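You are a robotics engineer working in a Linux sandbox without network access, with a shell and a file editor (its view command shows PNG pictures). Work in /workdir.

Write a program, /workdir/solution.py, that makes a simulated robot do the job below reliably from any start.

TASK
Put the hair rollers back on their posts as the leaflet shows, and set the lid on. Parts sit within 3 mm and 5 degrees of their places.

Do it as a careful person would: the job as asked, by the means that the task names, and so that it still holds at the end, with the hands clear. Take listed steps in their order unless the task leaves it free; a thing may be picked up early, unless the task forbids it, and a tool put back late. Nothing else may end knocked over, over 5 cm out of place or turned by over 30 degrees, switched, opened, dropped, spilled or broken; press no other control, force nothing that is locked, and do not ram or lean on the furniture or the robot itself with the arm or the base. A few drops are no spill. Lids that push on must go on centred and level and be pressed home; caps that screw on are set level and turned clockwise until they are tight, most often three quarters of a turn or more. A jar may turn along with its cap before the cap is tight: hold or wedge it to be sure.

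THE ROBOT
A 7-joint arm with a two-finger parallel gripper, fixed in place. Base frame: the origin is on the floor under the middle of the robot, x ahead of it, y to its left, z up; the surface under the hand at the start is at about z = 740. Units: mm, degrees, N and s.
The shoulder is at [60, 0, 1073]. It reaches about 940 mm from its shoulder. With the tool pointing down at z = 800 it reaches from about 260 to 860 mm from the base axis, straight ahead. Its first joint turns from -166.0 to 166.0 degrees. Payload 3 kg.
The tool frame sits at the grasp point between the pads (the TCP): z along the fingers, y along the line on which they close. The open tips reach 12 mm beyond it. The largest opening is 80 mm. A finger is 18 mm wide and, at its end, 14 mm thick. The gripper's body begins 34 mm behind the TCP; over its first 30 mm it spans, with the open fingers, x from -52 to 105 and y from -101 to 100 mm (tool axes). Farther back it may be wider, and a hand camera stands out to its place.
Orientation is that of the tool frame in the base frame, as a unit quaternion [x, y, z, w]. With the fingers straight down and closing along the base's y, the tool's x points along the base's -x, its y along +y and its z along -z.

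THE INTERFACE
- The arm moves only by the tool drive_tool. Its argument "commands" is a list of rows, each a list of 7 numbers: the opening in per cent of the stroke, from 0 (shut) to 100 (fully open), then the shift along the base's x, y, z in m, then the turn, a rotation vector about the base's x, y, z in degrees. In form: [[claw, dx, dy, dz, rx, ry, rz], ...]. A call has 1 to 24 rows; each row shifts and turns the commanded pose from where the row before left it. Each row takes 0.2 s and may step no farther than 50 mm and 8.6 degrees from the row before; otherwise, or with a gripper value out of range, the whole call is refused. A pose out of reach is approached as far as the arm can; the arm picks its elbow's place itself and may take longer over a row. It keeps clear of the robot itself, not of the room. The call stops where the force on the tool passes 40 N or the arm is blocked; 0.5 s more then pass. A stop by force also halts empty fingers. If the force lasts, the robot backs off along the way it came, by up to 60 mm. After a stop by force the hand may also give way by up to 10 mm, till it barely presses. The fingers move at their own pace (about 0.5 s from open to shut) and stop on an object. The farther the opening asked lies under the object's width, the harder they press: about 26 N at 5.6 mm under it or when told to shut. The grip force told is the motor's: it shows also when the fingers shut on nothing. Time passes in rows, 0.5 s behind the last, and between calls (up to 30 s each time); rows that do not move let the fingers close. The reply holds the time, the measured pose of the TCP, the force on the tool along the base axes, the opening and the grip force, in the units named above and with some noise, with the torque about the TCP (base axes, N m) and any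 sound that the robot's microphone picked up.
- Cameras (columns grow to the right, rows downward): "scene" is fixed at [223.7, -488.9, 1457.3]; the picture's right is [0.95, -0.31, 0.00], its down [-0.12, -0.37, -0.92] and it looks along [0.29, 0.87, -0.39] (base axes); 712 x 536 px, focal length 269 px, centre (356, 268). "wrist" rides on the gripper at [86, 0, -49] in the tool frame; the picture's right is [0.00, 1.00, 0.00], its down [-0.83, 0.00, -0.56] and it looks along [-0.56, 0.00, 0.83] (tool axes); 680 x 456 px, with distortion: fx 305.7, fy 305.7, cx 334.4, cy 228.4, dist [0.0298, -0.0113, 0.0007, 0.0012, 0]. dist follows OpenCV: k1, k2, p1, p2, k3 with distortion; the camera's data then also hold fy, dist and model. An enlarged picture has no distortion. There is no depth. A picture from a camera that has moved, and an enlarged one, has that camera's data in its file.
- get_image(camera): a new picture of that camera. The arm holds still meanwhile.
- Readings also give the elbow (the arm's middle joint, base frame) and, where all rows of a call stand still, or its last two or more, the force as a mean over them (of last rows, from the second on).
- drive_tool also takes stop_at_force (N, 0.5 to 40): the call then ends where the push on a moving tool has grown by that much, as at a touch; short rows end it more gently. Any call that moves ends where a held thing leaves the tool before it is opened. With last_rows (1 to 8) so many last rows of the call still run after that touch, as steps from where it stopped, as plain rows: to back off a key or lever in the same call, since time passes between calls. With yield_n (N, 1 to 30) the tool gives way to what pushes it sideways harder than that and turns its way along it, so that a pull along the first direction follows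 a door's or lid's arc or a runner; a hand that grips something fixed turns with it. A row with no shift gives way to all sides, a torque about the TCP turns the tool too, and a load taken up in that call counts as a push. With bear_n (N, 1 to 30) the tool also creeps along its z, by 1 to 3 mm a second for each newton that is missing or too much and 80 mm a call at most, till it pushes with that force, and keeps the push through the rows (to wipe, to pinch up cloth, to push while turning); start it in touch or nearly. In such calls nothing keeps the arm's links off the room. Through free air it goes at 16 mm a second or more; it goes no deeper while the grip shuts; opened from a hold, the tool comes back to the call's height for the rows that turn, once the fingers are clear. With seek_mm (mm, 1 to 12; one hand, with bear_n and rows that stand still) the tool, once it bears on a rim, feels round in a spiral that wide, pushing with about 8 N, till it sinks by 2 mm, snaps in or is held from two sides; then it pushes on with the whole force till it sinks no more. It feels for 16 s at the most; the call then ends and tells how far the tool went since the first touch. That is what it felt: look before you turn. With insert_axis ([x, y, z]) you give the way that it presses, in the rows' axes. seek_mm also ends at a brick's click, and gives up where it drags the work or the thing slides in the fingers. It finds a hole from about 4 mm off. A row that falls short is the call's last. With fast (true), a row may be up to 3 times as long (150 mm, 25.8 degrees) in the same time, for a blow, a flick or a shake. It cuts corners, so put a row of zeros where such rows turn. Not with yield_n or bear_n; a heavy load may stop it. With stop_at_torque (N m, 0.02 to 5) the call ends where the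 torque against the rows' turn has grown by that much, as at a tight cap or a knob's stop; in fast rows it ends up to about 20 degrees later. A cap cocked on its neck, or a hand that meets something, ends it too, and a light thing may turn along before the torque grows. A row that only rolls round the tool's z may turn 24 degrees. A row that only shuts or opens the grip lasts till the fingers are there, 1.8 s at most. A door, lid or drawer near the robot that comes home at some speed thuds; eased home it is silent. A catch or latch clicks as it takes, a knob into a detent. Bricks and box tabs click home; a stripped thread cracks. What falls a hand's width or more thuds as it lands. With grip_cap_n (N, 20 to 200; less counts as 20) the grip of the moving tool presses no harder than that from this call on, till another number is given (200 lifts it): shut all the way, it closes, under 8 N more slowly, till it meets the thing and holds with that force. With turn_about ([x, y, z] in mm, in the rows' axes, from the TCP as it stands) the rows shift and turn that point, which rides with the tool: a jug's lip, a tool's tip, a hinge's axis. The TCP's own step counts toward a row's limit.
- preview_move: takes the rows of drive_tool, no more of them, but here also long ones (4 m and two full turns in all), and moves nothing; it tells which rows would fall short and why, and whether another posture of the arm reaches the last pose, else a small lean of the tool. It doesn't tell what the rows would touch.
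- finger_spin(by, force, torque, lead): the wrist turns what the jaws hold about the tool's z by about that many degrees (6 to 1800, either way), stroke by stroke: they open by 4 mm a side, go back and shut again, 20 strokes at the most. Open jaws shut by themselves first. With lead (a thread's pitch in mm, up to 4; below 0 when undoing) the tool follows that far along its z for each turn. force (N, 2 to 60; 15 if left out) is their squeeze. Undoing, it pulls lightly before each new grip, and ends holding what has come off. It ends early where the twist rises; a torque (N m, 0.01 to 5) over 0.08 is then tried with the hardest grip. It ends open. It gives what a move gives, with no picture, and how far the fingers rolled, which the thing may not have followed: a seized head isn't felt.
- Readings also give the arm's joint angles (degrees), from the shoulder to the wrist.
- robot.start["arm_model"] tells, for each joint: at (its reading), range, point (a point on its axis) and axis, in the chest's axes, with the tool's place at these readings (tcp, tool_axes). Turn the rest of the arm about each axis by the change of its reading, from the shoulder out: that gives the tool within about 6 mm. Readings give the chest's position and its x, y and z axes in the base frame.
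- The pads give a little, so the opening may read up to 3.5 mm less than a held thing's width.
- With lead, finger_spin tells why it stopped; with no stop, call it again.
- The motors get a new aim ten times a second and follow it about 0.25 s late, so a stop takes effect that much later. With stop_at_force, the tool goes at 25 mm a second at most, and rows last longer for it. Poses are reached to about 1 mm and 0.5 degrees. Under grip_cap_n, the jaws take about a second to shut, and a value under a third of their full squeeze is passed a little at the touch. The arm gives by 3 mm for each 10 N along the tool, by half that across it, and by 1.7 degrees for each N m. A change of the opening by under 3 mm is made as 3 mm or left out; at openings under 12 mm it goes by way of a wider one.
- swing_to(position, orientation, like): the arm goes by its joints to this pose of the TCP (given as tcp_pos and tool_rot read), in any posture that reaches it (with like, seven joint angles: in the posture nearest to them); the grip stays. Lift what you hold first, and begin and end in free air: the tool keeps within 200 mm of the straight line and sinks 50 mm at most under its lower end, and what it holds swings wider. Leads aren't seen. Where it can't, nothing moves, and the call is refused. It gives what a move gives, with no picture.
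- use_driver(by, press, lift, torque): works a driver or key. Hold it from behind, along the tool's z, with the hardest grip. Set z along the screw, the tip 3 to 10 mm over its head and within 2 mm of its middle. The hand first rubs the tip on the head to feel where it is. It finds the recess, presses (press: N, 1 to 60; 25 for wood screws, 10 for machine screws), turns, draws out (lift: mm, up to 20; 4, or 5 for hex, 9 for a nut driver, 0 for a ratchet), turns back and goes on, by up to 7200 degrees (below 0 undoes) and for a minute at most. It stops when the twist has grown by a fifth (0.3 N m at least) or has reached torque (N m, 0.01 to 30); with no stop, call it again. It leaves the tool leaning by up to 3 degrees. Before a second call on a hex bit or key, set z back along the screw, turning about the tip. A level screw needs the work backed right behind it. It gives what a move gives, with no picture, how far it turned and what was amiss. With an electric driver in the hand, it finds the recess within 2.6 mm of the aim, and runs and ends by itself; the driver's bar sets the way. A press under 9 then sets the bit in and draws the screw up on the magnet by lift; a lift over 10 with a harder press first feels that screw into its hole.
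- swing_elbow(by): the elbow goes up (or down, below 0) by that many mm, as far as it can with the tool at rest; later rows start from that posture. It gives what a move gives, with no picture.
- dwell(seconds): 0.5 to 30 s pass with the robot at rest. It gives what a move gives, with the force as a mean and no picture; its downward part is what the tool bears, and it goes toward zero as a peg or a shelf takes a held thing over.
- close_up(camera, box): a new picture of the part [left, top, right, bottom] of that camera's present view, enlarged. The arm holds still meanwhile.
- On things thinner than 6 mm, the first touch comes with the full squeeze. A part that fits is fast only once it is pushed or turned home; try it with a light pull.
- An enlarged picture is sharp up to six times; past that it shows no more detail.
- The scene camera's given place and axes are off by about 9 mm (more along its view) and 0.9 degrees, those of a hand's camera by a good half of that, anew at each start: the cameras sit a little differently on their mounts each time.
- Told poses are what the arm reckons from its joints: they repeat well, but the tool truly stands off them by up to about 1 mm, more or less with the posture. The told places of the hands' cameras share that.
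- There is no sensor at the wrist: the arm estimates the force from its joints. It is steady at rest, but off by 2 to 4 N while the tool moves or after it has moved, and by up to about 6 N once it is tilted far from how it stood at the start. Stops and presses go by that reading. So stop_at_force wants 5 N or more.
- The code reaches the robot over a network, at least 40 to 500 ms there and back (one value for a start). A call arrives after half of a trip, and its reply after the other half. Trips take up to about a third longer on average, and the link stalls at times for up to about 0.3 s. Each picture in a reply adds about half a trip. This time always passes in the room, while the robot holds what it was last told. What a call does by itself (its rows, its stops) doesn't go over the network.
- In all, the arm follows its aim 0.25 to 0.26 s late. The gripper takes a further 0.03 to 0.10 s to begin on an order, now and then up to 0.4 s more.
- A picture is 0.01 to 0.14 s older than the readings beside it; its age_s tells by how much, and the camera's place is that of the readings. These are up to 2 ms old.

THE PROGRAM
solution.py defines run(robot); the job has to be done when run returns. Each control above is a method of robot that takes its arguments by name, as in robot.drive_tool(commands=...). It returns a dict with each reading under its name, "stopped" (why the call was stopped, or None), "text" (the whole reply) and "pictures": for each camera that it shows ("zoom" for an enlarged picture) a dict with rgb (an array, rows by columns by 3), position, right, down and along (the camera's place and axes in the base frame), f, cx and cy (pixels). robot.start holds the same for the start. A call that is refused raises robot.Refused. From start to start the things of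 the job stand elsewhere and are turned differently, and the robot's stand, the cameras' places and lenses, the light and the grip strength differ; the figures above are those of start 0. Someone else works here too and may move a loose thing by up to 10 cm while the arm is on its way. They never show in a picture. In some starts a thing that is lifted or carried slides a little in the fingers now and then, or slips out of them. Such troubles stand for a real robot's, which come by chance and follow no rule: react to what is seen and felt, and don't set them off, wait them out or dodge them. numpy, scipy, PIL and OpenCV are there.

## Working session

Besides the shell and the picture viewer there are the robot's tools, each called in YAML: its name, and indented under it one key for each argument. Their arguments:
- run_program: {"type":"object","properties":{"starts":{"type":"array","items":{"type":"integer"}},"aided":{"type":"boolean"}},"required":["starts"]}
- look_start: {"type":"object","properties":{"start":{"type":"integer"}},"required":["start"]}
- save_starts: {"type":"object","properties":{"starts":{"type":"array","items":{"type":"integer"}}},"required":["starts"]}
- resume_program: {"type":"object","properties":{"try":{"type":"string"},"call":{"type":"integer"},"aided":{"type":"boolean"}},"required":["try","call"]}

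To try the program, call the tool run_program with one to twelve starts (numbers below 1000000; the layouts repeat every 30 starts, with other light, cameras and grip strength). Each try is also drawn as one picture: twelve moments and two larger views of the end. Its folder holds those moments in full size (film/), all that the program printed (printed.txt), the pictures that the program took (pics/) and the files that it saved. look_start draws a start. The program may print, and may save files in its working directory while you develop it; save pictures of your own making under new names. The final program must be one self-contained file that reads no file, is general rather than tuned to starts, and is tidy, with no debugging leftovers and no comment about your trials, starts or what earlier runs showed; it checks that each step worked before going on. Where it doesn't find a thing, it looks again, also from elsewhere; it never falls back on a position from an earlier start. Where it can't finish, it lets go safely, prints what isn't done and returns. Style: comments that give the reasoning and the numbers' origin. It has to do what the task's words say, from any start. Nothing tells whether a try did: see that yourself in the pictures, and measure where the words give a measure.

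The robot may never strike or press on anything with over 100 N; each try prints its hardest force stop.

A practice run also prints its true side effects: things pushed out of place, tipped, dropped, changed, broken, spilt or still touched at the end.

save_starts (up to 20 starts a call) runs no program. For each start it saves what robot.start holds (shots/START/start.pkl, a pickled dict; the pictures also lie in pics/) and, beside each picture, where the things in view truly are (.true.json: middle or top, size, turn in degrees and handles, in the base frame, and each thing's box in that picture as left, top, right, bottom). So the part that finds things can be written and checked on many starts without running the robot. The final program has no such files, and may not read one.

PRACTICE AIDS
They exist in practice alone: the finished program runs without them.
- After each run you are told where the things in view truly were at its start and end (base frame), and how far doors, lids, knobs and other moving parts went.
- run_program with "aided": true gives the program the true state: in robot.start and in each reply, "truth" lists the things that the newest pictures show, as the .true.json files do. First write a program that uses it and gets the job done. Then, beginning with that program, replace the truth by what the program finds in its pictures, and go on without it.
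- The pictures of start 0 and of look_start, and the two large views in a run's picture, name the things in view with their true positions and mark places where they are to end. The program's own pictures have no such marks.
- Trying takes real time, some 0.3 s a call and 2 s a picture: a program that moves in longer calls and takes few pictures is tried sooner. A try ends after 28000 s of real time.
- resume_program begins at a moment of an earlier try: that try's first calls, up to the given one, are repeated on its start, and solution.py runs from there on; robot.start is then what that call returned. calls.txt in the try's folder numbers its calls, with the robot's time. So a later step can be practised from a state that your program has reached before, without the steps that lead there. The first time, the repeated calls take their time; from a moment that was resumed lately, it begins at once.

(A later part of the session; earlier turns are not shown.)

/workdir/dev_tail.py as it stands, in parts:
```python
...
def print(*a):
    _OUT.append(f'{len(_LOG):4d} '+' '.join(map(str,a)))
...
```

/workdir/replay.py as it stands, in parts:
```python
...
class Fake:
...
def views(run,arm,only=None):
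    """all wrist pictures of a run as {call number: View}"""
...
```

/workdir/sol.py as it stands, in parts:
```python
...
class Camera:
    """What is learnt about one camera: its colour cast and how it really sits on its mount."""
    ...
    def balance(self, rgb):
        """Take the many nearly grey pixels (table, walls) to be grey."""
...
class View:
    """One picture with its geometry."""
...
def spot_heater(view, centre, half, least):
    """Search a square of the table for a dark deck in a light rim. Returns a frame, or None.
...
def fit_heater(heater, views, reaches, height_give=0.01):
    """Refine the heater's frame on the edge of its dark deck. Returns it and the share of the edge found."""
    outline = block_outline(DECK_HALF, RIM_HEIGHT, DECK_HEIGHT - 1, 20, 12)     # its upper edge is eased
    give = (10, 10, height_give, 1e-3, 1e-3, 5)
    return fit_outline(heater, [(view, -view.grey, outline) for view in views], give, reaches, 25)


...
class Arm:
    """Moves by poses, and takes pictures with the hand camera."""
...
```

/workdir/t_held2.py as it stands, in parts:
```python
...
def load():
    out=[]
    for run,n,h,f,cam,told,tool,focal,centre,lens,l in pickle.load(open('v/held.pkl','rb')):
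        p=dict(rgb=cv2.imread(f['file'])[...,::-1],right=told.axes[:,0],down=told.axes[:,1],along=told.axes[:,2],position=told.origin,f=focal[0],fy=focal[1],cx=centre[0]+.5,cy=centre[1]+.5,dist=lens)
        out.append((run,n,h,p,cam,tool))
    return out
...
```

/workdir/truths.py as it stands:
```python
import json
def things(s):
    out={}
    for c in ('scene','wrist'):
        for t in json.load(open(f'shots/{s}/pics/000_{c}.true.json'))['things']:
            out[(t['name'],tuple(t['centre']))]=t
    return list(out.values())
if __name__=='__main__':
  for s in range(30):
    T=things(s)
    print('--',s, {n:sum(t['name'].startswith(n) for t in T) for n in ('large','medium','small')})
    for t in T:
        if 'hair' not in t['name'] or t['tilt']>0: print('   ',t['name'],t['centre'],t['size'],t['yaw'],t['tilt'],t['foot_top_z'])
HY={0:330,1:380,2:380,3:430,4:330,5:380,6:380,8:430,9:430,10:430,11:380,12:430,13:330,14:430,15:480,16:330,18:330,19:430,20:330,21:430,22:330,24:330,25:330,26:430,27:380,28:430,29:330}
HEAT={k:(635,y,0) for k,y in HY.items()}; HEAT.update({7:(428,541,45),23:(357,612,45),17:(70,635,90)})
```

```bash
cd /workdir && cat src/85_job.py
```

```text
# ---------------------------------------------------------------------------------
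# The job
# ---------------------------------------------------------------------------------

HOVER = 65.0        # over a grasp, for the last look at it
TOUCH = 8.0         # N: well over the force reading's error of 2 to 4 N
ONTO_POST = POST_HEIGHT - DECK_HEIGHT       # how far a roller slides down its post
MOST_STEPS, MOST_SETBACKS = 90, 10          # with nothing amiss the job takes some 20 steps


class Job(Survey):
    def __init__(self, robot):
        super().__init__(robot)
        self.span = 0.0         # the width of what the fingers hold
        self.checked = False    # whether all rollers have been seen on their posts
        self.closed = False     # whether the lid has been seen in its place
        self.lid_error = 0.0    # by how much the pictures put the lid too high

    # ----- gripping and letting go

    def descend(self, pose):
        """Go down gently to a pose that should be free."""
        if self.arm.feel(pose, TOUCH) > 3:
            self.bench.snags.append(pose)
            raise Setback("the hand met something on its way down")

    def close_in(self, grasp):
        """From over a grasp, go down gently, shut the fingers and check their width."""
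        arm = self.arm
        arm.aim_fingers(grasp.span + 2 * grasp.gap)
        arm.move([shifted(grasp.pose, back * way_out(grasp.pose)) for back in (HOVER, 45)])
        self.descend(grasp.pose)
        arm.shut(grasp.span)
        self.span = grasp.span
        # The part may sit askew between the pads, the more so where they have closed askew.
        if not arm.holds(self.span) or arm.width > self.span + 4.5 + 2 * max(grasp.gap - TAKE_GAP, 0):
            raise Setback(f"the fingers closed to {arm.width} mm, on a part that is {self.span:.0f} mm wide")

    def let_go(self, gap):
        """Open no wider than there is room for, and draw the fingers out upwards."""
        arm = self.arm
        arm.open_to(max(self.span, arm.width - 1.5) + 2 * gap)
        self.held = self.held_lid = None
        arm.move([shifted(arm.pose, HOVER * way_out(arm.pose))], 12.0)
        arm.aim_fingers(STROKE)

    # ----- rollers

    def take(self, roller, choose):
        """Grip and lift a roller by the grasp that choose gives. False if it is no longer there to be had."""
        bench, arm = self.bench, self.arm
        grasp = choose(bench, roller)
        for _ in range(3):      # it may have been moved meanwhile, so the last look is from right over the grasp
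            self.travel(shifted(grasp.pose, HOVER * way_out(grasp.pose)))
            self.update(arm.look())
            roller = same_roller(roller, bench.loose)
            grasp = roller and choose(bench, roller)
            if not grasp:
                print("  changed")  #dbg
                return False
            if np.abs(shifted(grasp.pose, HOVER * way_out(grasp.pose)) - arm.pose).max() < 10:
                break
        else:
            self.travel(shifted(grasp.pose, HOVER * way_out(grasp.pose)))
        print(" take", roller.size.name, roller.middle.round(), roller.axis.round(1), roller.top_known, grasp.pose.round(), round(grasp.cost))  #dbg
        self.close_in(grasp)
        bench.loose.remove(roller)
        self.held = centred(roller.moved(tool_frame(arm.pose).inverse()))
        arm.move([shifted(arm.pose, 30 * way_out(arm.pose))], 10.0)
        return True

    def check_load(self):
        """Look at the roller in the fingers, which may have slid. Returns the view, with the roller masked."""
        view = self.arm.look()
        held, found = fit_held(self.held, view)
        print("  load", self.arm.width, "foot", (held.foot - self.held.foot).round(1), "top", (held.top - self.held.top).round(1), round(found, 2))  #dbg
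        if not self.arm.holds(self.span):
            raise Setback("the roller has slipped out of the fingers")
        # The fit is good to 2 mm or so, and the measure from before the grip is better than that.
        if found > 0.55 and np.linalg.norm([held.foot - self.held.foot, held.top - self.held.top], axis=1).max() > 2.4:
            self.held = held
        view.hide(self.held.moved(view.tool).rims(3))
        mark = 0 if self.held.top_known else end_mark(view.unmasked(), self.held.moved(view.tool))
        if mark:
            self.held = Roller(self.held.size, self.held.middle, mark * self.held.axis)
        return view

    def put_down(self):
        """Set the held roller on a free patch of the table: dot up if the grasp allows it, else lying."""
        bench, arm = self.bench, self.arm
        self.travel(shifted(arm.pose, UP * (bench.table + CARRY_HEIGHT - arm.pose[2])))
        self.check_load()
        near = arm.pose[:3]
        for _ in range(3):
            held = self.held
            spot = spot_for(bench, held, self.span, near)
            if spot is None:
                raise Setback("there is no room to put a roller down")
            # Something may have been moved there, so the hand goes fast only above the lid's handle.
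            self.travel(shifted(spot.pose, 105 * UP))
            self.descend(shifted(spot.pose, 25 * UP))
            self.check_load()
            if self.held is held:
                break
        short = arm.feel(shifted(spot.pose, -3 * UP), TOUCH)
        roller = self.held.moved(tool_frame(arm.pose))
        print("  down", spot.pose.round(), round(short, 1), roller.middle.round(1), roller.axis.round(2))  #dbg
        if short > 10:      # the aim lies 3 mm under the table, and the pose may be up to 4 mm high
            bench.snags.append(spot.pose)
            raise Setback("the roller met something on its way down to the table")
        self.let_go(TAKE_GAP)
        bench.loose.append(roller)
        self.update(arm.look())

    def relocate(self, roller):
        """Take the next step towards having a roller stand dot up on a free patch of the table."""
        bench = self.bench
        if not (roller.upright or roller.examined):
            bench.loose.remove(roller)
            self.examine(roller.size, roller.middle)
            return
        choose = moving_grasp
        if not choose(bench, roller):
            neighbour = in_the_way(bench, roller)
            if neighbour not in bench.loose and cornered_grasp(bench, roller):
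                choose = cornered_grasp
            elif neighbour is None:
                raise Setback("the hand can't get at a roller")
            else:
                roller = neighbour
            if roller not in bench.loose:
                bench.filled -= {n for n, seat in enumerate(seats(bench.heater)) if in_each_other(roller, seat)}
                bench.loose.append(roller)
        if self.take(roller, choose):
            self.put_down()

    def post_pose(self, number, yaws):
        """The pose that has the held roller home on that post."""
        poses = holding_poses(self.held, seats(self.bench.heater)[number].middle, yaws)
        pose, _ = self.bench.best_pose(poses, self.span + 2 * LEAVE_GAP, least_gap=1)
        if pose is None:
            raise Setback("the hand has no room at the post")
        return pose

    def mount(self, number):
        """Slide the held roller down its post, let go and check that it is home."""
        bench, arm = self.bench, self.arm
        for attempt in range(3):
            if attempt:
                self.look_over_heater()
            pose = self.post_pose(number, ALL_ROUND)
            self.travel(shifted(pose, (ONTO_POST + 27) * UP))       # 13 mm over the seated rollers
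            view = self.check_load()
            # The arm's small errors differ from pose to pose; a fit from here takes them out.
            heater, found = fit_heater(bench.heater, [view], (4, 3, 2))
            print("  heater", bench.heater.inner(heater.origin).round(1), round(found, 2))  #dbg
            if found < 0.4 and not attempt:
                continue
            if found > 0.5:
                bench.heater = heater
            pose = self.post_pose(number, pose[3] + np.array([0, -7, 7]))
            arm.move([shifted(pose, (ONTO_POST + back) * UP) for back in (27, 8)])
            short = arm.feel(shifted(pose, -2 * UP), TOUCH + 2)
            print("  mount", number, pose.round(), round(short, 1))  #dbg
            if short > ONTO_POST + 6.5:
                raise Setback("something lies on the post")
            if short > ONTO_POST - 10 and attempt:      # it stands on the post's tip again
                arm.seek(4)
                short = arm.feel(np.r_[arm.pose[:2], pose[2] - 2, arm.pose[3:]], TOUCH + 6)
                print("  sought", (arm.pose - pose).round(1))  #dbg
            if short < ONTO_POST / 2:       # the fit is loose: one that binds here slides home when let go
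                break
        else:
            raise Setback("the roller does not go down on its post")
        self.let_go(LEAVE_GAP)
        if not self.seen_home(seats(bench.heater)[number], [arm.look()]):
            raise Setback("the roller is not seen on its post")
        bench.filled.add(number)

    def fill(self, number):
        """Take the next step towards filling that seat."""
        bench = self.bench
        seat = seats(bench.heater)[number]
        rollers = [roller for roller in bench.loose if roller.size is seat.size]
        if not rollers:
            raise Setback(f"no {seat.size.name} roller is to be seen")
        ready = [(mounting_grasp(bench, roller, seat), roller) for roller in rollers if roller.upright]
        _, roller = min((option for option in ready if option[0]), key=lambda option: option[0].cost, default=(0, None))
        # One that has fallen on or against the heater is in the way of all that follows.
        fallen = [one for one in bench.loose if any(map(bench.over_heater, one.rims()))]
        first = fallen[0] if fallen else endangered(bench, number)
        if roller is None or first not in (None, roller):
            self.relocate(first or rollers[0])
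        elif self.take(roller, partial(mounting_grasp, seat=seat)):
            self.mount(number)

    # ----- the lid

    def drag_lid(self):
        """Slide a lid whose handle is out of reach nearer, with the shut finger tips pressed on its top."""
        bench, arm = self.bench, self.arm
        plan = lid_drag(bench)
        if plan is None:
            raise Setback("the lid is out of reach")
        pose, shift = plan
        print(" drag", pose.round(), shift.round())  #dbg
        arm.aim_fingers(0)
        self.travel(shifted(pose, 25 * UP))
        short = arm.feel(shifted(pose, -8 * UP), TOUCH)
        print("  touch", short, arm.force)  #dbg
        if not 3 < short < 15:      # 8 if the top is where it should be
            raise Setback("the finger tips did not find the lid's top")
        arm.drive([shifted(arm.pose, shift)], stride=8.0, bear_n=10)
        print("  dragged", (arm.pose - pose).round(1), arm.force)  #dbg
        arm.move([shifted(arm.pose, 40 * UP)])
        arm.aim_fingers(STROKE)
        bench.lid = Frame(bench.lid.origin + shift, bench.lid.axes)

    def take_lid(self, choose):
        """Grip and lift the lid by the grasp that choose gives. False if it is no longer where it was."""
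        bench, arm = self.bench, self.arm
        grasp = choose(bench, bench.lid)
        if grasp is None:
            raise Setback("the hand can't get at the lid's handle")
        self.travel(shifted(grasp.pose, HOVER * way_out(grasp.pose)))
        lid, found = fit_lid(bench.lid, [arm.look()], (10, 10, 0.01, 1e-3, 1e-3, 0.3), (5, 3, 2, 1.5))
        print(" lid", bench.lid.inner(lid.origin).round(1), round(found, 2), grasp.pose.round(), grasp.span)  #dbg
        grasp = found > 0.5 and choose(bench, lid)
        if not grasp:
            return False
        self.travel(shifted(grasp.pose, HOVER * way_out(grasp.pose)))
        self.close_in(grasp)
        self.held_lid, bench.lid = tool_frame(arm.pose).inverse() @ lid, None
        arm.move([shifted(arm.pose, 30 * UP)], 8.0)
        return True

    def check_lid(self):
        """Look at the handle in the fingers, where it may have slid."""
        view = self.arm.look()
        if not self.arm.holds(self.span):
            raise Setback("the lid has slipped out of the fingers")
        # Between the pads it can only slide along them and swing about them.
        endways = abs(self.held_lid.axes[1, 0]) > 0.7
        give = (1, 10, 10, 1, 0.05, 0.2) if endways else (10, 1, 10, 0.05, 1, 0.2)
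        lid, found = fit_lid(view.tool @ self.held_lid, [view.unmasked()], give, (7, 5, 3, 2, 1.5, 1))
        step = (view.tool @ self.held_lid).inverse() @ lid  #dbg
        print("  in hand", step.origin.round(1), Rotation.from_matrix(step.axes).as_rotvec(degrees=True).round(1), round(found, 2))  #dbg
        if found > 0.5:
            self.held_lid = view.tool.inverse() @ lid

    def lower_lid(self, place):
        """Carry the held lid to a place and lower it until it bears. Returns whether it got all the way down."""
        bench, arm = self.bench, self.arm

        def pose_there():
            pose, _ = lid_pose(bench, self.held_lid, place)
            if pose is None:
                raise Setback("the hand has no room to put the lid down")
            return pose

        self.travel(shifted(pose_there(), (bench.table + LID_CARRY_HEIGHT - place.origin[2]) * UP))
        # The last look is taken just before the lid's edge gets to the deck.
        for height in (DECK_HEIGHT - RIM_HEIGHT + 8, -3):
            self.check_lid()
            pose = pose_there()
            arm.move([np.r_[pose[:2], arm.pose[2], pose[3:]]])
            over = arm.feel(shifted(pose, height * UP), TOUCH + 4) + height
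            print("  set", pose.round(1), round(over, 1), (arm.pose - pose).round(1), arm.force)  #dbg
            if over > max(height, 0) + 3.5:     # resting on the deck's edge it would be 6.5 mm high
                return False
        return True

    def leave_lid(self):
        """Let go of the lid and note where it is."""
        self.bench.lid = tool_frame(self.arm.pose) @ self.held_lid
        self.let_go(TAKE_GAP)

    def park_lid(self):
        """Stand the held lid on the table, which also frees the heater for a fresh look."""
        place = spot_for_lid(self.bench, self.held_lid, self.arm.pose[:3])
        if place is None:
            raise Setback("there is no room to put the lid down")
        self.lower_lid(place)
        self.leave_lid()
        self.checked = False

    def close(self):
        """Take the next step towards having the lid on."""
        bench = self.bench
        self.measure_lid()
        off = lid_seat(bench.heater).inverse() @ bench.lid  #dbg
        print(" lid at", off.origin.round(1), Rotation.from_matrix(off.axes).as_euler("ZXY", degrees=True).round(1))  #dbg
        height = bench.lid.origin[2] - bench.table
        on_table = height < 6
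        if on_table:    # its true height is zero, so this is the measure's error, which matters for is_home
            self.lid_error = height
        if is_home(bench.lid.raised(-self.lid_error), bench.heater):
            self.closed = True
        elif not on_table:      # only standing on the table is it known to be level
            if self.take_lid(freeing_grasp):
                self.park_lid()
        elif closing_grasp(bench, bench.lid) is None:
            self.drag_lid()
        elif self.take_lid(closing_grasp):
            if not self.lower_lid(lid_seat(bench.heater)):
                raise Setback("the lid does not go down on the heater")
            self.leave_lid()

    # ----- the whole

    def seen_home(self, seat, views):
        """Whether one of the views shows that seat's roller home, or else a closer look does."""
        closer = (self.look_at(seat.top, self.bench.site.yaw + yaw, 15, 200) for yaw in (0, 70))
        return any(view and is_seated(view, seat) for view in chain(views, closer))

    def check_seats(self):
        """Before the lid goes on, see that every roller is still home."""
        bench = self.bench
        views = self.look_over_heater()
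        bench.filled = {number for number, seat in enumerate(seats(bench.heater)) if self.seen_home(seat, views)}
        self.checked = len(bench.filled) == ROLLER_COUNT
        if not self.checked:
            raise Setback("a roller is not seen on its post")

    def empty_hand(self):
        """Put down what the fingers still hold, and draw them out of wherever they are."""
        bench, arm = self.bench, self.arm
        arm.rest()
        if self.held and arm.holds(self.span):
            self.put_down()
        elif self.held_lid and arm.holds(self.span):
            self.park_lid()
        elif arm.claw < 100:
            if self.held_lid:       # it is somewhere under the hand
                bench.lid = Frame.level([*arm.pose[:2], bench.table + RIM_HEIGHT], arm.pose[3])
            self.span = arm.width
            self.let_go(LEAVE_GAP)

    def work(self):
        """Survey the bench and go on step by step. After a setback, find out afresh where everything is."""
        self.set_up()
        setbacks, unsure = 0, any(map(self.bench.missing, SIZES))
        for _ in range(MOST_STEPS):
            try:
                if unsure:
                    self.empty_hand()
                    if not self.checked:
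                        self.look_again()
                    unsure = False
                empty = sorted(set(range(ROLLER_COUNT)) - self.bench.filled)
                if empty:
                    self.fill(empty[0])
                elif not self.checked:
                    self.check_seats()
                else:
                    self.close()
            except (Setback, self.robot.Refused) as setback:
                print("Setback:", setback)
                setbacks, unsure = setbacks + 1, True
            if self.closed or setbacks >= MOST_SETBACKS:
                return

    def withdraw(self):
        """Leave with empty fingers. What they still hold is first lowered until it rests on something."""
        bench, arm = self.bench, self.arm
        if bench is None:
            return
        if arm.holds(self.span):
            arm.feel(np.r_[arm.pose[:2], bench.table + FINGER_REACH, arm.pose[3:]], TOUCH)
            self.let_go(LEAVE_GAP)
        arm.aim_fingers(STROKE)
        clear = bench.site.outer([-230, -80, 250])      # high over the table's front, a hand's length from the heater
        self.travel(np.r_[clear, wound_yaws(bench.site.origin, [bench.site.yaw])[0], 0, 0])

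    def report(self):
        """Print how far the job got."""
        filled = len(self.bench.filled) if self.bench else 0
        if filled < ROLLER_COUNT:
            print(f"Not done: {ROLLER_COUNT - filled} of the rollers are not on their posts.")
        if self.closed:
            print("Done: the rollers are on their posts and the lid is on.")
        else:
            print("Not done: the lid is not on.")


def run(robot):
    np.set_printoptions(suppress=True)  #dbg
    job = Job(robot)
    for stage in (job.work, job.withdraw):
        try:
            stage()
        except Exception as trouble:    # whatever ends the work, the hand still lets go and the state is told
            print("Stopped:", trouble)
    job.report()
```

```bash
cd /workdir && cat src/60_arm.py && grep -n "def spot_heater" -A62 src/40_view.py && grep -n "def fit_heater" -A50 src/40_view.py && grep -n "def lookout" -A12 src/*.py; cat t_look.py dev_look.py
```

```text
# ---------------------------------------------------------------------------------
# The arm
# ---------------------------------------------------------------------------------

MOST_ROWS = 24      # in one call
SQUEEZES = (20, 30)     # N: the least cap there is, and one just over the full squeeze of about 26
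USUAL_JOINTS = (0, 0, 125, 0, 55, 0)    # after the first: elbow up and wrist untwisted, at a lookout


def lookout(bearing, radius=420.0):
    """A pose so high and so close to the robot that the hand is clear of the bench, wherever that is."""
    return np.array([*(SHOULDER + turn("z", bearing) @ [radius, 0, 20]), bearing, 0, 0])


class Arm:
    """Moves by poses, and takes pictures with the hand camera."""

    def __init__(self, robot):
        self.robot = robot
        self.camera = Camera()
        self.claw = 100.0
        self.note(robot.start)
        self.camera_axes = tool_frame(self.pose).axes.T @ told_frame(robot.start["pictures"]["wrist"]).axes
        # The told camera place is off its nominal one by a part that turns with the hand (up to 5 mm)
        # and a part that doesn't (1.5 mm). Each picture adds three equations for them, good to 0.2 mm.
        self.equations = [np.column_stack([np.diag(0.2 / np.repeat([5, 1.5], 3)), np.zeros(6)])]

    def note(self, reply):
        """Keep a reply's readings."""
        self.width, self.joints = reply["gripper_width"], reply["joint angles"]
        self.force = np.array(reply["force"], float)
        self.locate(Frame(np.array(reply["tcp_pos"], float), Rotation.from_quat(reply["tool_rot"]).as_matrix()))

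    def locate(self, tool):
        """Keep the tool's frame as a pose; the last joint's reading tells how its yaw is wound."""
        yaw, roll, pitch = Rotation.from_matrix(tool.axes @ np.diag([-1, 1, -1])).as_euler("ZXY", degrees=True)
        wound = heading(tool.origin - SHOULDER) - self.joints[6]
        self.pose = np.array([*tool.origin, wound + wrap(yaw - wound), pitch, roll])

    def rows(self, way, stride, twist=6.0):
        """The way from here in even steps, each a shift in m and a rotation vector.

        A row may have 50 mm and 8.6 degrees at most.
        """
        poses = [self.pose]
        for goal in way:
            if np.abs(goal - poses[-1]).max() > 0.05:
                poses.extend(between(poses[-1], np.asarray(goal), stride, twist))
        poses = np.array(poses)
        axes = tool_axes(poses)
        turns = [Rotation.from_matrix(b @ a.T).as_rotvec(degrees=True) for a, b in zip(axes, axes[1:])]
        return [np.r_[step / 1000, turned] for step, turned in zip(np.diff(poses[:, :3], axis=0), turns)]

    def commands(self, rows):
        return [[self.claw, *map(float, row)] for row in rows]

    def can_go(self, way):
        """Whether the arm would follow the way. Only the robot knows its own body and where its elbow will go."""
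        coarser = (self.rows(way, 40 * factor, 6 * factor) for factor in (1, 2, 4, 8, 16))
        rows = next(rows for rows in coarser if len(rows) <= MOST_ROWS)
        return not rows or "fall short" not in self.robot.preview_move(commands=self.commands(rows))["text"]

    def send(self, rows, **options):
        """Run any number of rows. Returns why they were stopped, or None."""
        for first in range(0, len(rows), MOST_ROWS):
            reply = self.robot.drive_tool(commands=self.commands(rows[first:first + MOST_ROWS]), **options)
            self.note(reply)
            if reply["stopped"]:
                return reply["stopped"]
        return None

    def drive(self, way, stride=40.0, rest=0, **options):
        """Go through the way points. Returns why the arm was stopped, or None."""
        return self.send(self.rows(way, stride) + [np.zeros(6)] * rest, **options)

    def move(self, way, stride=40.0):
        """Go through free air, and check that the arm got there."""
        stopped = self.drive(way, stride, rest=1)
        miss = np.abs(self.pose - way[-1])
        # The arm may just be lagging. Unless it feels twice the force reading's error, it is sent once more.
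        free = not stopped and np.linalg.norm(self.force) < 12
        if free and (miss[:3].max() > 2.5 or miss[3:].max() > 1.5) and miss.max() < 30:
            stopped = self.drive(way[-1:], stride, rest=1)
            miss = np.abs(self.pose - way[-1])
        if stopped or miss[:3].max() > 5 or miss[3:].max() > 3:
            raise Setback(f"the arm did not get where it was sent ({stopped or np.round(miss)})")

    def untangle(self, bearing):
        """Rise, and swing the arm by its joints into its usual posture, here or else towards that bearing."""
        here = heading(self.pose[:3] - SHOULDER)
        self.drive([np.r_[self.pose[:2], max(lookout(here)[2] - 30, self.pose[2]), self.pose[3:]]])
        for bearing, radius in lattice((here, (here + bearing) / 2, bearing), (480, 420, 560)):
            goal = lookout(bearing, radius)
            orientation = Rotation.from_matrix(tool_axes(goal)).as_quat()
            with suppress(self.robot.Refused):
                self.note(self.robot.swing_to(position=goal[:3].tolist(), orientation=orientation.tolist(),
                                              like=[float(bearing), *USUAL_JOINTS]))
                return

    def rest(self):
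        self.send([np.zeros(6)] * 2)

    def feel(self, goal, force):
        """Go slowly towards a pose until the push has grown by force. Returns how far short the tool ends."""
        way = goal - self.pose
        length = np.linalg.norm(way[:3])
        # The touch is expected in the last 10 mm; at half the pace there, it doesn't knock.
        self.drive([goal - way * left / length for left in (10, 7.5, 5, 2.5) if left < length] + [goal],
                   stride=5.0, stop_at_force=force)
        return (goal - self.pose)[:3] @ way[:3] / length

    def seek(self, radius):
        """Bear down lightly and feel round for the place where the held part sinks in."""
        self.send([np.zeros(6)] * 4, bear_n=8, seek_mm=radius, insert_axis=[0, 0, -1])

    def aim_fingers(self, width):
        """The opening for the next rows."""
        self.claw = float(np.clip(100 * width / STROKE, 0, 100))

    def open_to(self, width):
        self.aim_fingers(width)
        self.rest()

    def shut(self, span):
        """Close in steps, and squeeze lightly before fully: jaws that snap shut can jam a part against the table."""
        for width in (span + 5, span + 1.5):
            self.open_to(width)
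        self.aim_fingers(0)
        for cap in SQUEEZES:
            if self.send([np.zeros(6)] * 2, grip_cap_n=cap):
                self.rest()

    def holds(self, span):
        """Whether the shut fingers stand as on a part that wide; their pads give by up to 3.5 mm."""
        return self.claw == 0 and self.width > span - 6

    def view(self, picture):
        """A hand-camera picture that was taken in the present pose."""
        tool, told = tool_frame(self.pose), told_frame(picture)
        self.equations.append(np.column_stack([tool.axes, np.eye(3), told.origin - tool.outer(CAMERA_IN_TOOL)]))
        rows = np.vstack(self.equations)
        turning, self.camera.drift = np.linalg.lstsq(rows[:, :6], rows[:, 6], rcond=None)[0].reshape(2, 3)
        mount = Frame(CAMERA_IN_TOOL + turning, self.camera_axes)
        view = View(picture, self.camera, Frame(told.origin - self.camera.drift, told.axes) @ mount.inverse())
        view.hide_fingers(self.width)
        return view

    def look(self):
        view = self.view(self.robot.get_image(camera="wrist")["pictures"]["wrist"])
        self.locate(view.tool)      # the camera's pose is told more finely, and later, than the tool's
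        return view
212:def spot_heater(view, centre, half, least):
213-    """Search a square of the table for a dark deck in a light rim. Returns a frame, or None.
214-
215-    The match is 1 if all four sides are plain to see, and 0.5 at most if the posts hide one.
216-    """
217-    step = 4.0
218-    grid = level_grid(np.array([centre[0], centre[1], TABLE_GUESS + RIM_HEIGHT + 2]), half + 160, step)
219-    light = cv2.GaussianBlur(np.log(view.sample(view.grey, grid) + 8), (0, 0), 0.7)
220-    seen = np.float32(view.sees(grid))
221-    rim, _, normals = rectangle(DECK_HALF + 4, 9, 15)
222-    cells, pad = len(grid) - 80, 40
223-
224-    def at(image, offset):
225-        i, j = np.round(offset[:2] / step).astype(int) + pad
226-        return image[i:i + cells, j:j + cells]
227-
228-    best, found = 0.0, None
229-    for yaw in range(0, 180, 3):
230-        axes, sides = turn("z", yaw), np.zeros((4, cells, cells), np.float32)
231-        for number, (point, normal) in enumerate(zip(rim @ axes.T, normals @ axes.T)):
232-            inside = point - 14 * normal
233-            contrast = np.clip(at(light, point) - at(light, inside), 0, 0.6)    # twice as light is plain enough
234-            sides[number // 9] += contrast * at(seen, point) * at(seen, inside)
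235-        score = (sides.mean(0) + sides.min(0)) / (2 * 9 * 0.6)
236-        i, j = np.unravel_index(score.argmax(), score.shape)
237-        if score[i, j] > best:
238-            best, found = score[i, j], Frame.level([*grid[i + pad, j + pad, :2], TABLE_GUESS], yaw)
239-    return found if best > least else None
240-
241-
242-def fit_heater(heater, views, reaches, height_give=0.01):
243-    """Refine the heater's frame on the edge of its dark deck. Returns it and the share of the edge found."""
244-    outline = block_outline(DECK_HALF, RIM_HEIGHT, DECK_HEIGHT - 1, 20, 12)     # its upper edge is eased
245-    give = (10, 10, height_give, 1e-3, 1e-3, 5)
246-    return fit_outline(heater, [(view, -view.grey, outline) for view in views], give, reaches, 25)
247-
248-
249-def posts_fit(heater, views):
250-    """How well the pictures bear out this way round of the heater: a post's tip is lighter than all round it."""
251-    steps = []
252-    for view in views:
253-        for seat in seats(heater):
254-            tip = seat.foot + UP * (POST_HEIGHT - DECK_HEIGHT)
255-            points = tip + np.vstack([ring(1), ring(seat.size.post_radius + 2)])
256-            if view.sees(points).all():
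257-                inside, around = np.log(view.sample(view.grey, points) + 8).reshape(2, -1)
258-                steps.append(np.clip(inside.mean() - np.median(around), -0.3, 0.3))
259-    return np.sum(steps)
260-
261-
262-# ---------------------------------------------------------------------------------
263-# Rollers
264-# ---------------------------------------------------------------------------------
265-
266-
267-def find_dot(view, near):
268-    """The middle of a red dot on the level of a point within 3 mm of it, or None."""
269-    for _ in range(3):
270-        patch = level_grid(near, 8, 0.25)
271-        if not view.sees(patch).all():
272-            return None
273-        red, far = view.sample(view.redness, patch), np.linalg.norm(patch - near, axis=2)
274-        around, peak = np.median(red[(far > 6) & (far < 8)]), np.percentile(red[far < 4], 90)
242:def fit_heater(heater, views, reaches, height_give=0.01):
243-    """Refine the heater's frame on the edge of its dark deck. Returns it and the share of the edge found."""
244-    outline = block_outline(DECK_HALF, RIM_HEIGHT, DECK_HEIGHT - 1, 20, 12)     # its upper edge is eased
245-    give = (10, 10, height_give, 1e-3, 1e-3, 5)
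246-    return fit_outline(heater, [(view, -view.grey, outline) for view in views], give, reaches, 25)
247-
248-
249-def posts_fit(heater, views):
250-    """How well the pictures bear out this way round of the heater: a post's tip is lighter than all round it."""
251-    steps = []
252-    for view in views:
253-        for seat in seats(heater):
254-            tip = seat.foot + UP * (POST_HEIGHT - DECK_HEIGHT)
255-            points = tip + np.vstack([ring(1), ring(seat.size.post_radius + 2)])
256-            if view.sees(points).all():
257-                inside, around = np.log(view.sample(view.grey, points) + 8).reshape(2, -1)
258-                steps.append(np.clip(inside.mean() - np.median(around), -0.3, 0.3))
259-    return np.sum(steps)
260-
261-
262-# ---------------------------------------------------------------------------------
263-# Rollers
264-# ---------------------------------------------------------------------------------
265-
266-
267-def find_dot(view, near):
268-    """The middle of a red dot on the level of a point within 3 mm of it, or None."""
269-    for _ in range(3):
270-        patch = level_grid(near, 8, 0.25)
271-        if not view.sees(patch).all():
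272-            return None
273-        red, far = view.sample(view.redness, patch), np.linalg.norm(patch - near, axis=2)
274-        around, peak = np.median(red[(far > 6) & (far < 8)]), np.percentile(red[far < 4], 90)
275-        if peak < max(around + 15, 25):     # several times the pictures' grain
276-            return None
277-        weight = np.clip(((red - around) / (peak - around) - 0.3) / 0.4, 0, 1) * (far < 6.5)
278-        near = np.tensordot(weight, patch, 2) / weight.sum()
279-    radius = np.sqrt(weight.sum() / np.pi) * 0.25
280-    return near if 0.65 < radius / DOT_RADIUS < 1.4 else None   # blur alters so small a spot's size
281-
282-
283-def has_top(view, size, dot):
284-    """Whether a disc of that size's colour lies round the dot."""
285-    points = dot + np.vstack([ring(7), ring(size.radius - 3)])
286-    # A lamp's glare can pale a top, so here the hue alone decides.
287-    fits = (np.abs(wrap(view.hue - size.hue)) < 20) & (view.saturation > 0.1)
288-    return view.sample(fits, points).mean() > 0.85
289-
290-
291-def upright_rollers(view, bench, foot_level):
292-    """The rollers that stand dot up with their feet on that level."""
src/60_arm.py:10:def lookout(bearing, radius=420.0):
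src/60_arm.py-11-    """A pose so high and so close to the robot that the hand is clear of the bench, wherever that is."""
src/60_arm.py-12-    return np.array([*(SHOULDER + turn("z", bearing) @ [radius, 0, 20]), bearing, 0, 0])
src/60_arm.py-13-
src/60_arm.py-14-
src/60_arm.py-15-class Arm:
src/60_arm.py-16-    """Moves by poses, and takes pictures with the hand camera."""
src/60_arm.py-17-
src/60_arm.py-18-    def __init__(self, robot):
src/60_arm.py-19-        self.robot = robot
src/60_arm.py-20-        self.camera = Camera()
src/60_arm.py-21-        self.claw = 100.0
src/60_arm.py-22-        self.note(robot.start)
import glob,numpy as np,inspect,replay,truths
import sol
from sol import *
src=inspect.getsource(sol.spot_heater).replace('return found if best > least else None','return found,best').replace('def spot_heater','def spot2')
exec(src,sol.__dict__)
for run in sorted(glob.glob('runs/050_*')):
    run=run[5:]; s=int(run.split('start')[1]); hx,hy,hyaw=truths.HEAT[s%30]
    r=replay.Fake(run); arm=Arm(r); V=[arm.view(r.start['pictures']['wrist'])]+list(replay.views(run,arm).values())
    out=[]
    for b,v in zip(('st',30,65,100,-5,-40,50),V):
        g,sc=sol.spot2(v,v.frame.origin,550,0)
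        if g is None: out.append(f'{b}:none'); continue
        f,found=fit_heater(g,[v],(12,8,5,3),height_give=5)
        out.append(f'{b}:{sc:.2f}/{found:.2f} d{np.hypot(g.origin[0]-hx,g.origin[1]-hy):.0f} a{wrap(g.yaw-hyaw,180):.0f}')
    print(s,round(heading(np.array([hx-60,hy]))),' | '.join(out))
def _probe(robot):
    arm=Arm(robot)
    for b in (30,65,100,-5,-40,50):
        try: arm.move([lookout(b)])
        except Setback as e: print('Setback',b,e)
        arm.look()
run=_wrap(_probe)
```

```bash
cd /workdir && ./build.sh dev >/dev/null; ls; cat build.sh; time python3 t_look.py; grep -h Setback runs/050_*/printed.txt runs/050_*/out.txt; cat t_scene.py
```

```text
ba.py
build.sh
calls.py
dev_drop.py
dev_liddrop.py
dev_look.py
dev_prev.py
dev_probe.py
dev_resume.py
dev_shut.py
dev_survey.py
dev_tail.py
dev_untangle.py
ed.py
final_045.py
geo.py
jt.py
lint.py
m1.py
m2.py
m3.py
m4.py
m5.py
mont.py
pics
replay.py
runs
sheet.py
shots
slips.py
sol.py
sol_a.py
sol_b.py
solution.py
src
src_033
src_044
start0
t_a.py
t_col.py
t_fh.py
t_handle.py
t_handle2.py
t_heat.py
t_held.py
t_held2.py
t_held3.py
t_held4.py
t_joint.py
t_joint2.py
t_joint3.py
t_lean.py
t_lean2.py
t_lidcol.py
t_look.py
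t_map.py
t_mount.py
t_over.py
t_plan.py
t_post.py
t_rep.py
t_scene.py
t_seat.py
t_spot.py
t_tmp.py
truths.py
v
#!/bin/bash
# build.sh [dev [probe]]: concatenate src into solution.py (dev keeps the #dbg lines and adds the call recorder)
cd /workdir
first=1; for f in src/[0-9]*.py; do [ -z "$first" ] && printf '\n\n'; first=; cat $f; done > sol.py
if [ -n "$1" ]; then cat sol.py dev_tail.py $2 > solution.py; else grep -v '#dbg$' sol.py > solution.py; fi
217 56 st:0.61/0.83 d5 a-3 | 30:0.73/0.88 d5 a0 | 65:0.84/0.91 d7 a0 | 100:0.20/0.91 d25 a-3 | -5:0.40/0.44 d651 a0 | -40:0.22/0.09 d1070 a6 | 50:0.82/0.91 d4 a0
233 64 st:0.43/0.83 d6 a-3 | 30:0.44/0.68 d540 a-90 | 65:0.72/0.90 d2 a0 | 100:0.30/0.80 d42 a-90 | -5:0.37/0.61 d542 a-90 | -40:0.19/0.34 d813 a-6 | 50:0.66/0.84 d2 a0
315 40 st:0.51/0.84 d2 a-6 | 30:0.43/0.89 d7 a3 | 65:0.33/0.61 d41 a-90 | 100:0.26/0.37 d1061 a-3 | -5:0.33/0.12 d670 a-21 | -40:0.35/0.17 d665 a27 | 50:0.46/0.81 d6 a-9
317 89 st:0.32/0.14 d484 a-15 | 30:0.28/0.17 d641 a-9 | 65:0.64/0.85 d7 a3 | 100:0.80/0.91 d7 a-0 | -5:0.19/0.31 d1179 a54 | -40:0.24/0.34 d1568 a-0 | 50:0.46/0.61 d596 a-90
321 37 st:0.45/0.61 d47 a87 | 30:0.51/0.90 d7 a3 | 65:0.50/0.82 d6 a-6 | 100:0.25/0.30 d1030 a-90 | -5:0.38/0.59 d658 a0 | -40:0.35/0.38 d668 a3 | 50:0.52/0.85 d1 a-3
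431 33 st:0.48/0.89 d8 a0 | 30:0.70/0.88 d9 a0 | 65:0.64/0.91 d10 a-3 | 100:0.24/0.26 d1005 a51 | -5:0.43/0.51 d652 a-3 | -40:0.38/0.20 d761 a-9 | 50:0.75/0.82 d4 a0
import glob,json,cv2,numpy as np,sys,re,inspect
import sol
from sol import *
from multiprocessing import Pool
import truths
src=inspect.getsource(sol.spot_heater).replace('return found if best > least else None','return found,best').replace('def spot_heater','def spot2')
exec(src,sol.__dict__)
def pic(f):
    j=json.load(open(f[:-4]+'.json')); j=dict(j); j['rgb']=cv2.imread(f)[...,::-1].copy()
    for a,b in (('focal','f'),('fx','f')):
        if a in j and b not in j: j[b]=j[a]
    return j
def one(a):
    s,f=a; g,b=sol.spot2(View(pic(f),Camera()),(250,250),650,0)
    return s,g.origin[:2].round(),round(g.yaw),round(float(b),2)
if __name__=='__main__':
    print(open('runs/049_start431/pics/000_scene.json').read()[:400].replace('\n',''))
    F={int(f.split('start')[1].split('/')[0]):f for f in glob.glob('runs/*/pics/000_scene.png') if int(f[5:8]) in (24,33,37,44,45,49)}
    with Pool(8) as p: R=p.map(one,sorted(F.items()))
    print(' '.join(f'{s}:({g[0]:.0f},{g[1]:.0f}){b}' for s,g,y,b in R))
real	0m10.557s
user	0m10.589s
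sys	0m0.147s
```

```bash
cd /workdir && cat replay.py && python3 t_scene.py | tail -1 && ls -d runs/0[2-4]*/log.pkl | wc -l; python3 -c "
import truths,numpy as np
print({k:(round(np.degrees(np.arctan2(v[1],v[0]-60))),round(np.hypot(v[0]-60,v[1]))) for k,v in enumerate(truths.HEAT)} if isinstance(truths.HEAT,list) else {k:(round(np.degrees(np.arctan2(v[1],v[0]-60))),round(np.hypot(v[0]-60,v[1]))) for k,v in truths.HEAT.items()})"
```

```text
import pickle, cv2, numpy as np, glob
class End(Exception): pass
def load(run):
    st,log=pickle.load(open(f'runs/{run}/log.pkl','rb'))
    files=sorted(glob.glob(f'runs/{run}/pics/*.png'),key=lambda f:(int(f.split('/')[-1].split('_')[0]),f))
    for c,p in st['pictures'].items():
        p['file']=f'runs/{run}/pics/000_{c}.png'; p['rgb']=cv2.imread(p['file'])[...,::-1].copy()
    files=[f for f in files if '/000_' not in f]
    for nm,k,o in log:
        for c,p in o['pictures'].items(): p['file']=files.pop(0)
    return st,log
def full(p): return dict(p,rgb=cv2.imread(p['file'])[...,::-1].copy())
class Fake:
    Refused=type('Refused',(Exception,),{})
    def __init__(s,run,stop=None): s.run=run; s.start,s.log=load(run); s.n=0; s.stop=stop or len(s.log)
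    def __getattr__(s,name):
        def call(**kw):
            if s.n>=s.stop: raise End('log over')
            nm,k,o=s.log[s.n]; s.n+=1
            if nm!=name: raise End(f'call {s.n}: {nm} logged, {name} asked')
            o=dict(o); o['pictures']={c:full(p) for c,p in o['pictures'].items()}
            return o
        return call
def views(run,arm,only=None):
    """all wrist pictures of a run as {call number: View}"""
    st,log=load(run); out={}
    for n,(nm,k,o) in enumerate(log,1):
        if 'gripper_width' in o: arm.note(o)
        for c,p in o['pictures'].items():
            if only is None or n in only: out[n]=arm.view(full(p)); out[n].file=p['file']
    return out
38:(628,432)0.85 41:(636,400)0.53 101:(644,380)0.59 104:(628,420)0.77 107:(72,628)0.84 108:(612,320)0.91 111:(636,432)0.47 113:(360,604)0.79 119:(624,332)0.79 122:(624,380)0.88 135:(632,488)0.82 137:(72,624)0.91 138:(652,316)0.75 140:(636,344)0.69 149:(632,332)0.85 150:(640,320)0.74 215:(620,360)0.73 216:(628,384)0.8 217:(428,536)0.84 219:(640,436)0.53 220:(640,424)0.68 222:(636,440)0.8 226:(644,332)0.56 229:(640,440)0.76 232:(636,320)0.7 233:(360,608)0.73 234:(628,312)0.85 235:(624,328)0.82 236:(624,440)0.72 237:(632,400)0.79 238:(640,440)0.77 301:(628,384)0.59 302:(632,396)0.88 303:(628,428)0.85 304:(648,324)0.59 313:(652,324)0.62 314:(628,432)0.58 315:(624,508)0.41 317:(68,636)0.96 321:(648,452)0.43 329:(632,324)0.78 425:(628,376)0.92 426:(636,376)0.88 429:(644,424)0.76 430:(632,440)0.87 431:(196,-248)0.39 432:(624,424)0.82 436:(628,340)0.81 438:(644,320)0.71
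65
{0: (30, 663), 1: (33, 689), 2: (33, 689), 3: (37, 718), 4: (30, 663), 5: (33, 689), 6: (33, 689), 8: (37, 718), 9: (37, 718), 10: (37, 718), 11: (33, 689), 12: (37, 718), 13: (30, 663), 14: (37, 718), 15: (40, 749), 16: (30, 663), 18: (30, 663), 19: (37, 718), 20: (30, 663), 21: (37, 718), 22: (30, 663), 24: (30, 663), 25: (30, 663), 26: (37, 718), 27: (33, 689), 28: (37, 718), 29: (30, 663), 7: (56, 654), 23: (64, 680), 17: (89, 635)}
```

```bash
cd /workdir && cat > t_first.py <<'E'
import glob,numpy as np,replay,truths,sys
import sol
from sol import *
from multiprocessing import Pool
def one(f):
    run=f.split('/')[1]
    try:
        st,log=replay.load(run)
        if 'scene' not in st['pictures']: return None
        s=int(run.split('start')[1]); hx,hy,hyaw=truths.HEAT[s%30]
        r=replay.Fake(run); arm=Arm(r)
        n=next(i for i,(nm,k,o) in enumerate(log,1) if o['pictures'])
        view=replay.views(run,arm,{n})[n]
        guess=spot_heater(View(r.start['pictures']['scene'],Camera()),(250,250),650,0.25)
        arm.camera.balance(view.rgb)
        starts=filter(None,(guess,spot_heater(view,guess.origin,120,least=0.2)))
        fits=[fit_heater(a,[view],(12,8,5,3),height_give=5) for a in starts]
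        h,found=max(fits,key=lambda f:f[1])
        return f'{s}:{found:.2f}/d{np.hypot(h.origin[0]-hx,h.origin[1]-hy):.0f}'
    except Exception as e: return f'{run}:{e!r}'[:50]
if __name__=='__main__':
    F=[f for f in sorted(glob.glob('runs/*/log.pkl')) if int(f[5:8]) in (24,33,37,44,49)]
    with Pool(8) as p: print(*p.map(one,F))
E
time python3 t_first.py
```

```text
135:0.94/d3 137:0.97/d5 138:0.90/d11 140:0.95/d3 149:0.91/d2 150:0.91/d7 38:0.95/d5 41:0.91/d9 101:0.90/d12 104:0.93/d7 107:0.97/d2 108:0.95/d3 111:0.93/d7 113:0.94/d2 119:0.99/d1 122:0.97/d3 215:0.99/d14 216:0.99/d3 219:0.93/d9 220:0.91/d3 222:0.93/d5 226:0.91/d1 229:0.91/d6 232:0.93/d3 217:0.90/d3 229:0.91/d6 233:0.94/d3 234:0.91/d7 235:0.99/d7 236:0.91/d4 237:0.94/d1 238:0.95/d6 425:0.99/d1 426:0.93/d6 429:0.93/d6 430:0.94/d7 431:0.31/d774 432:0.99/d4 436:0.96/d2 438:0.91/d6
real	0m11.104s
user	0m20.837s
sys	0m0.973s
```

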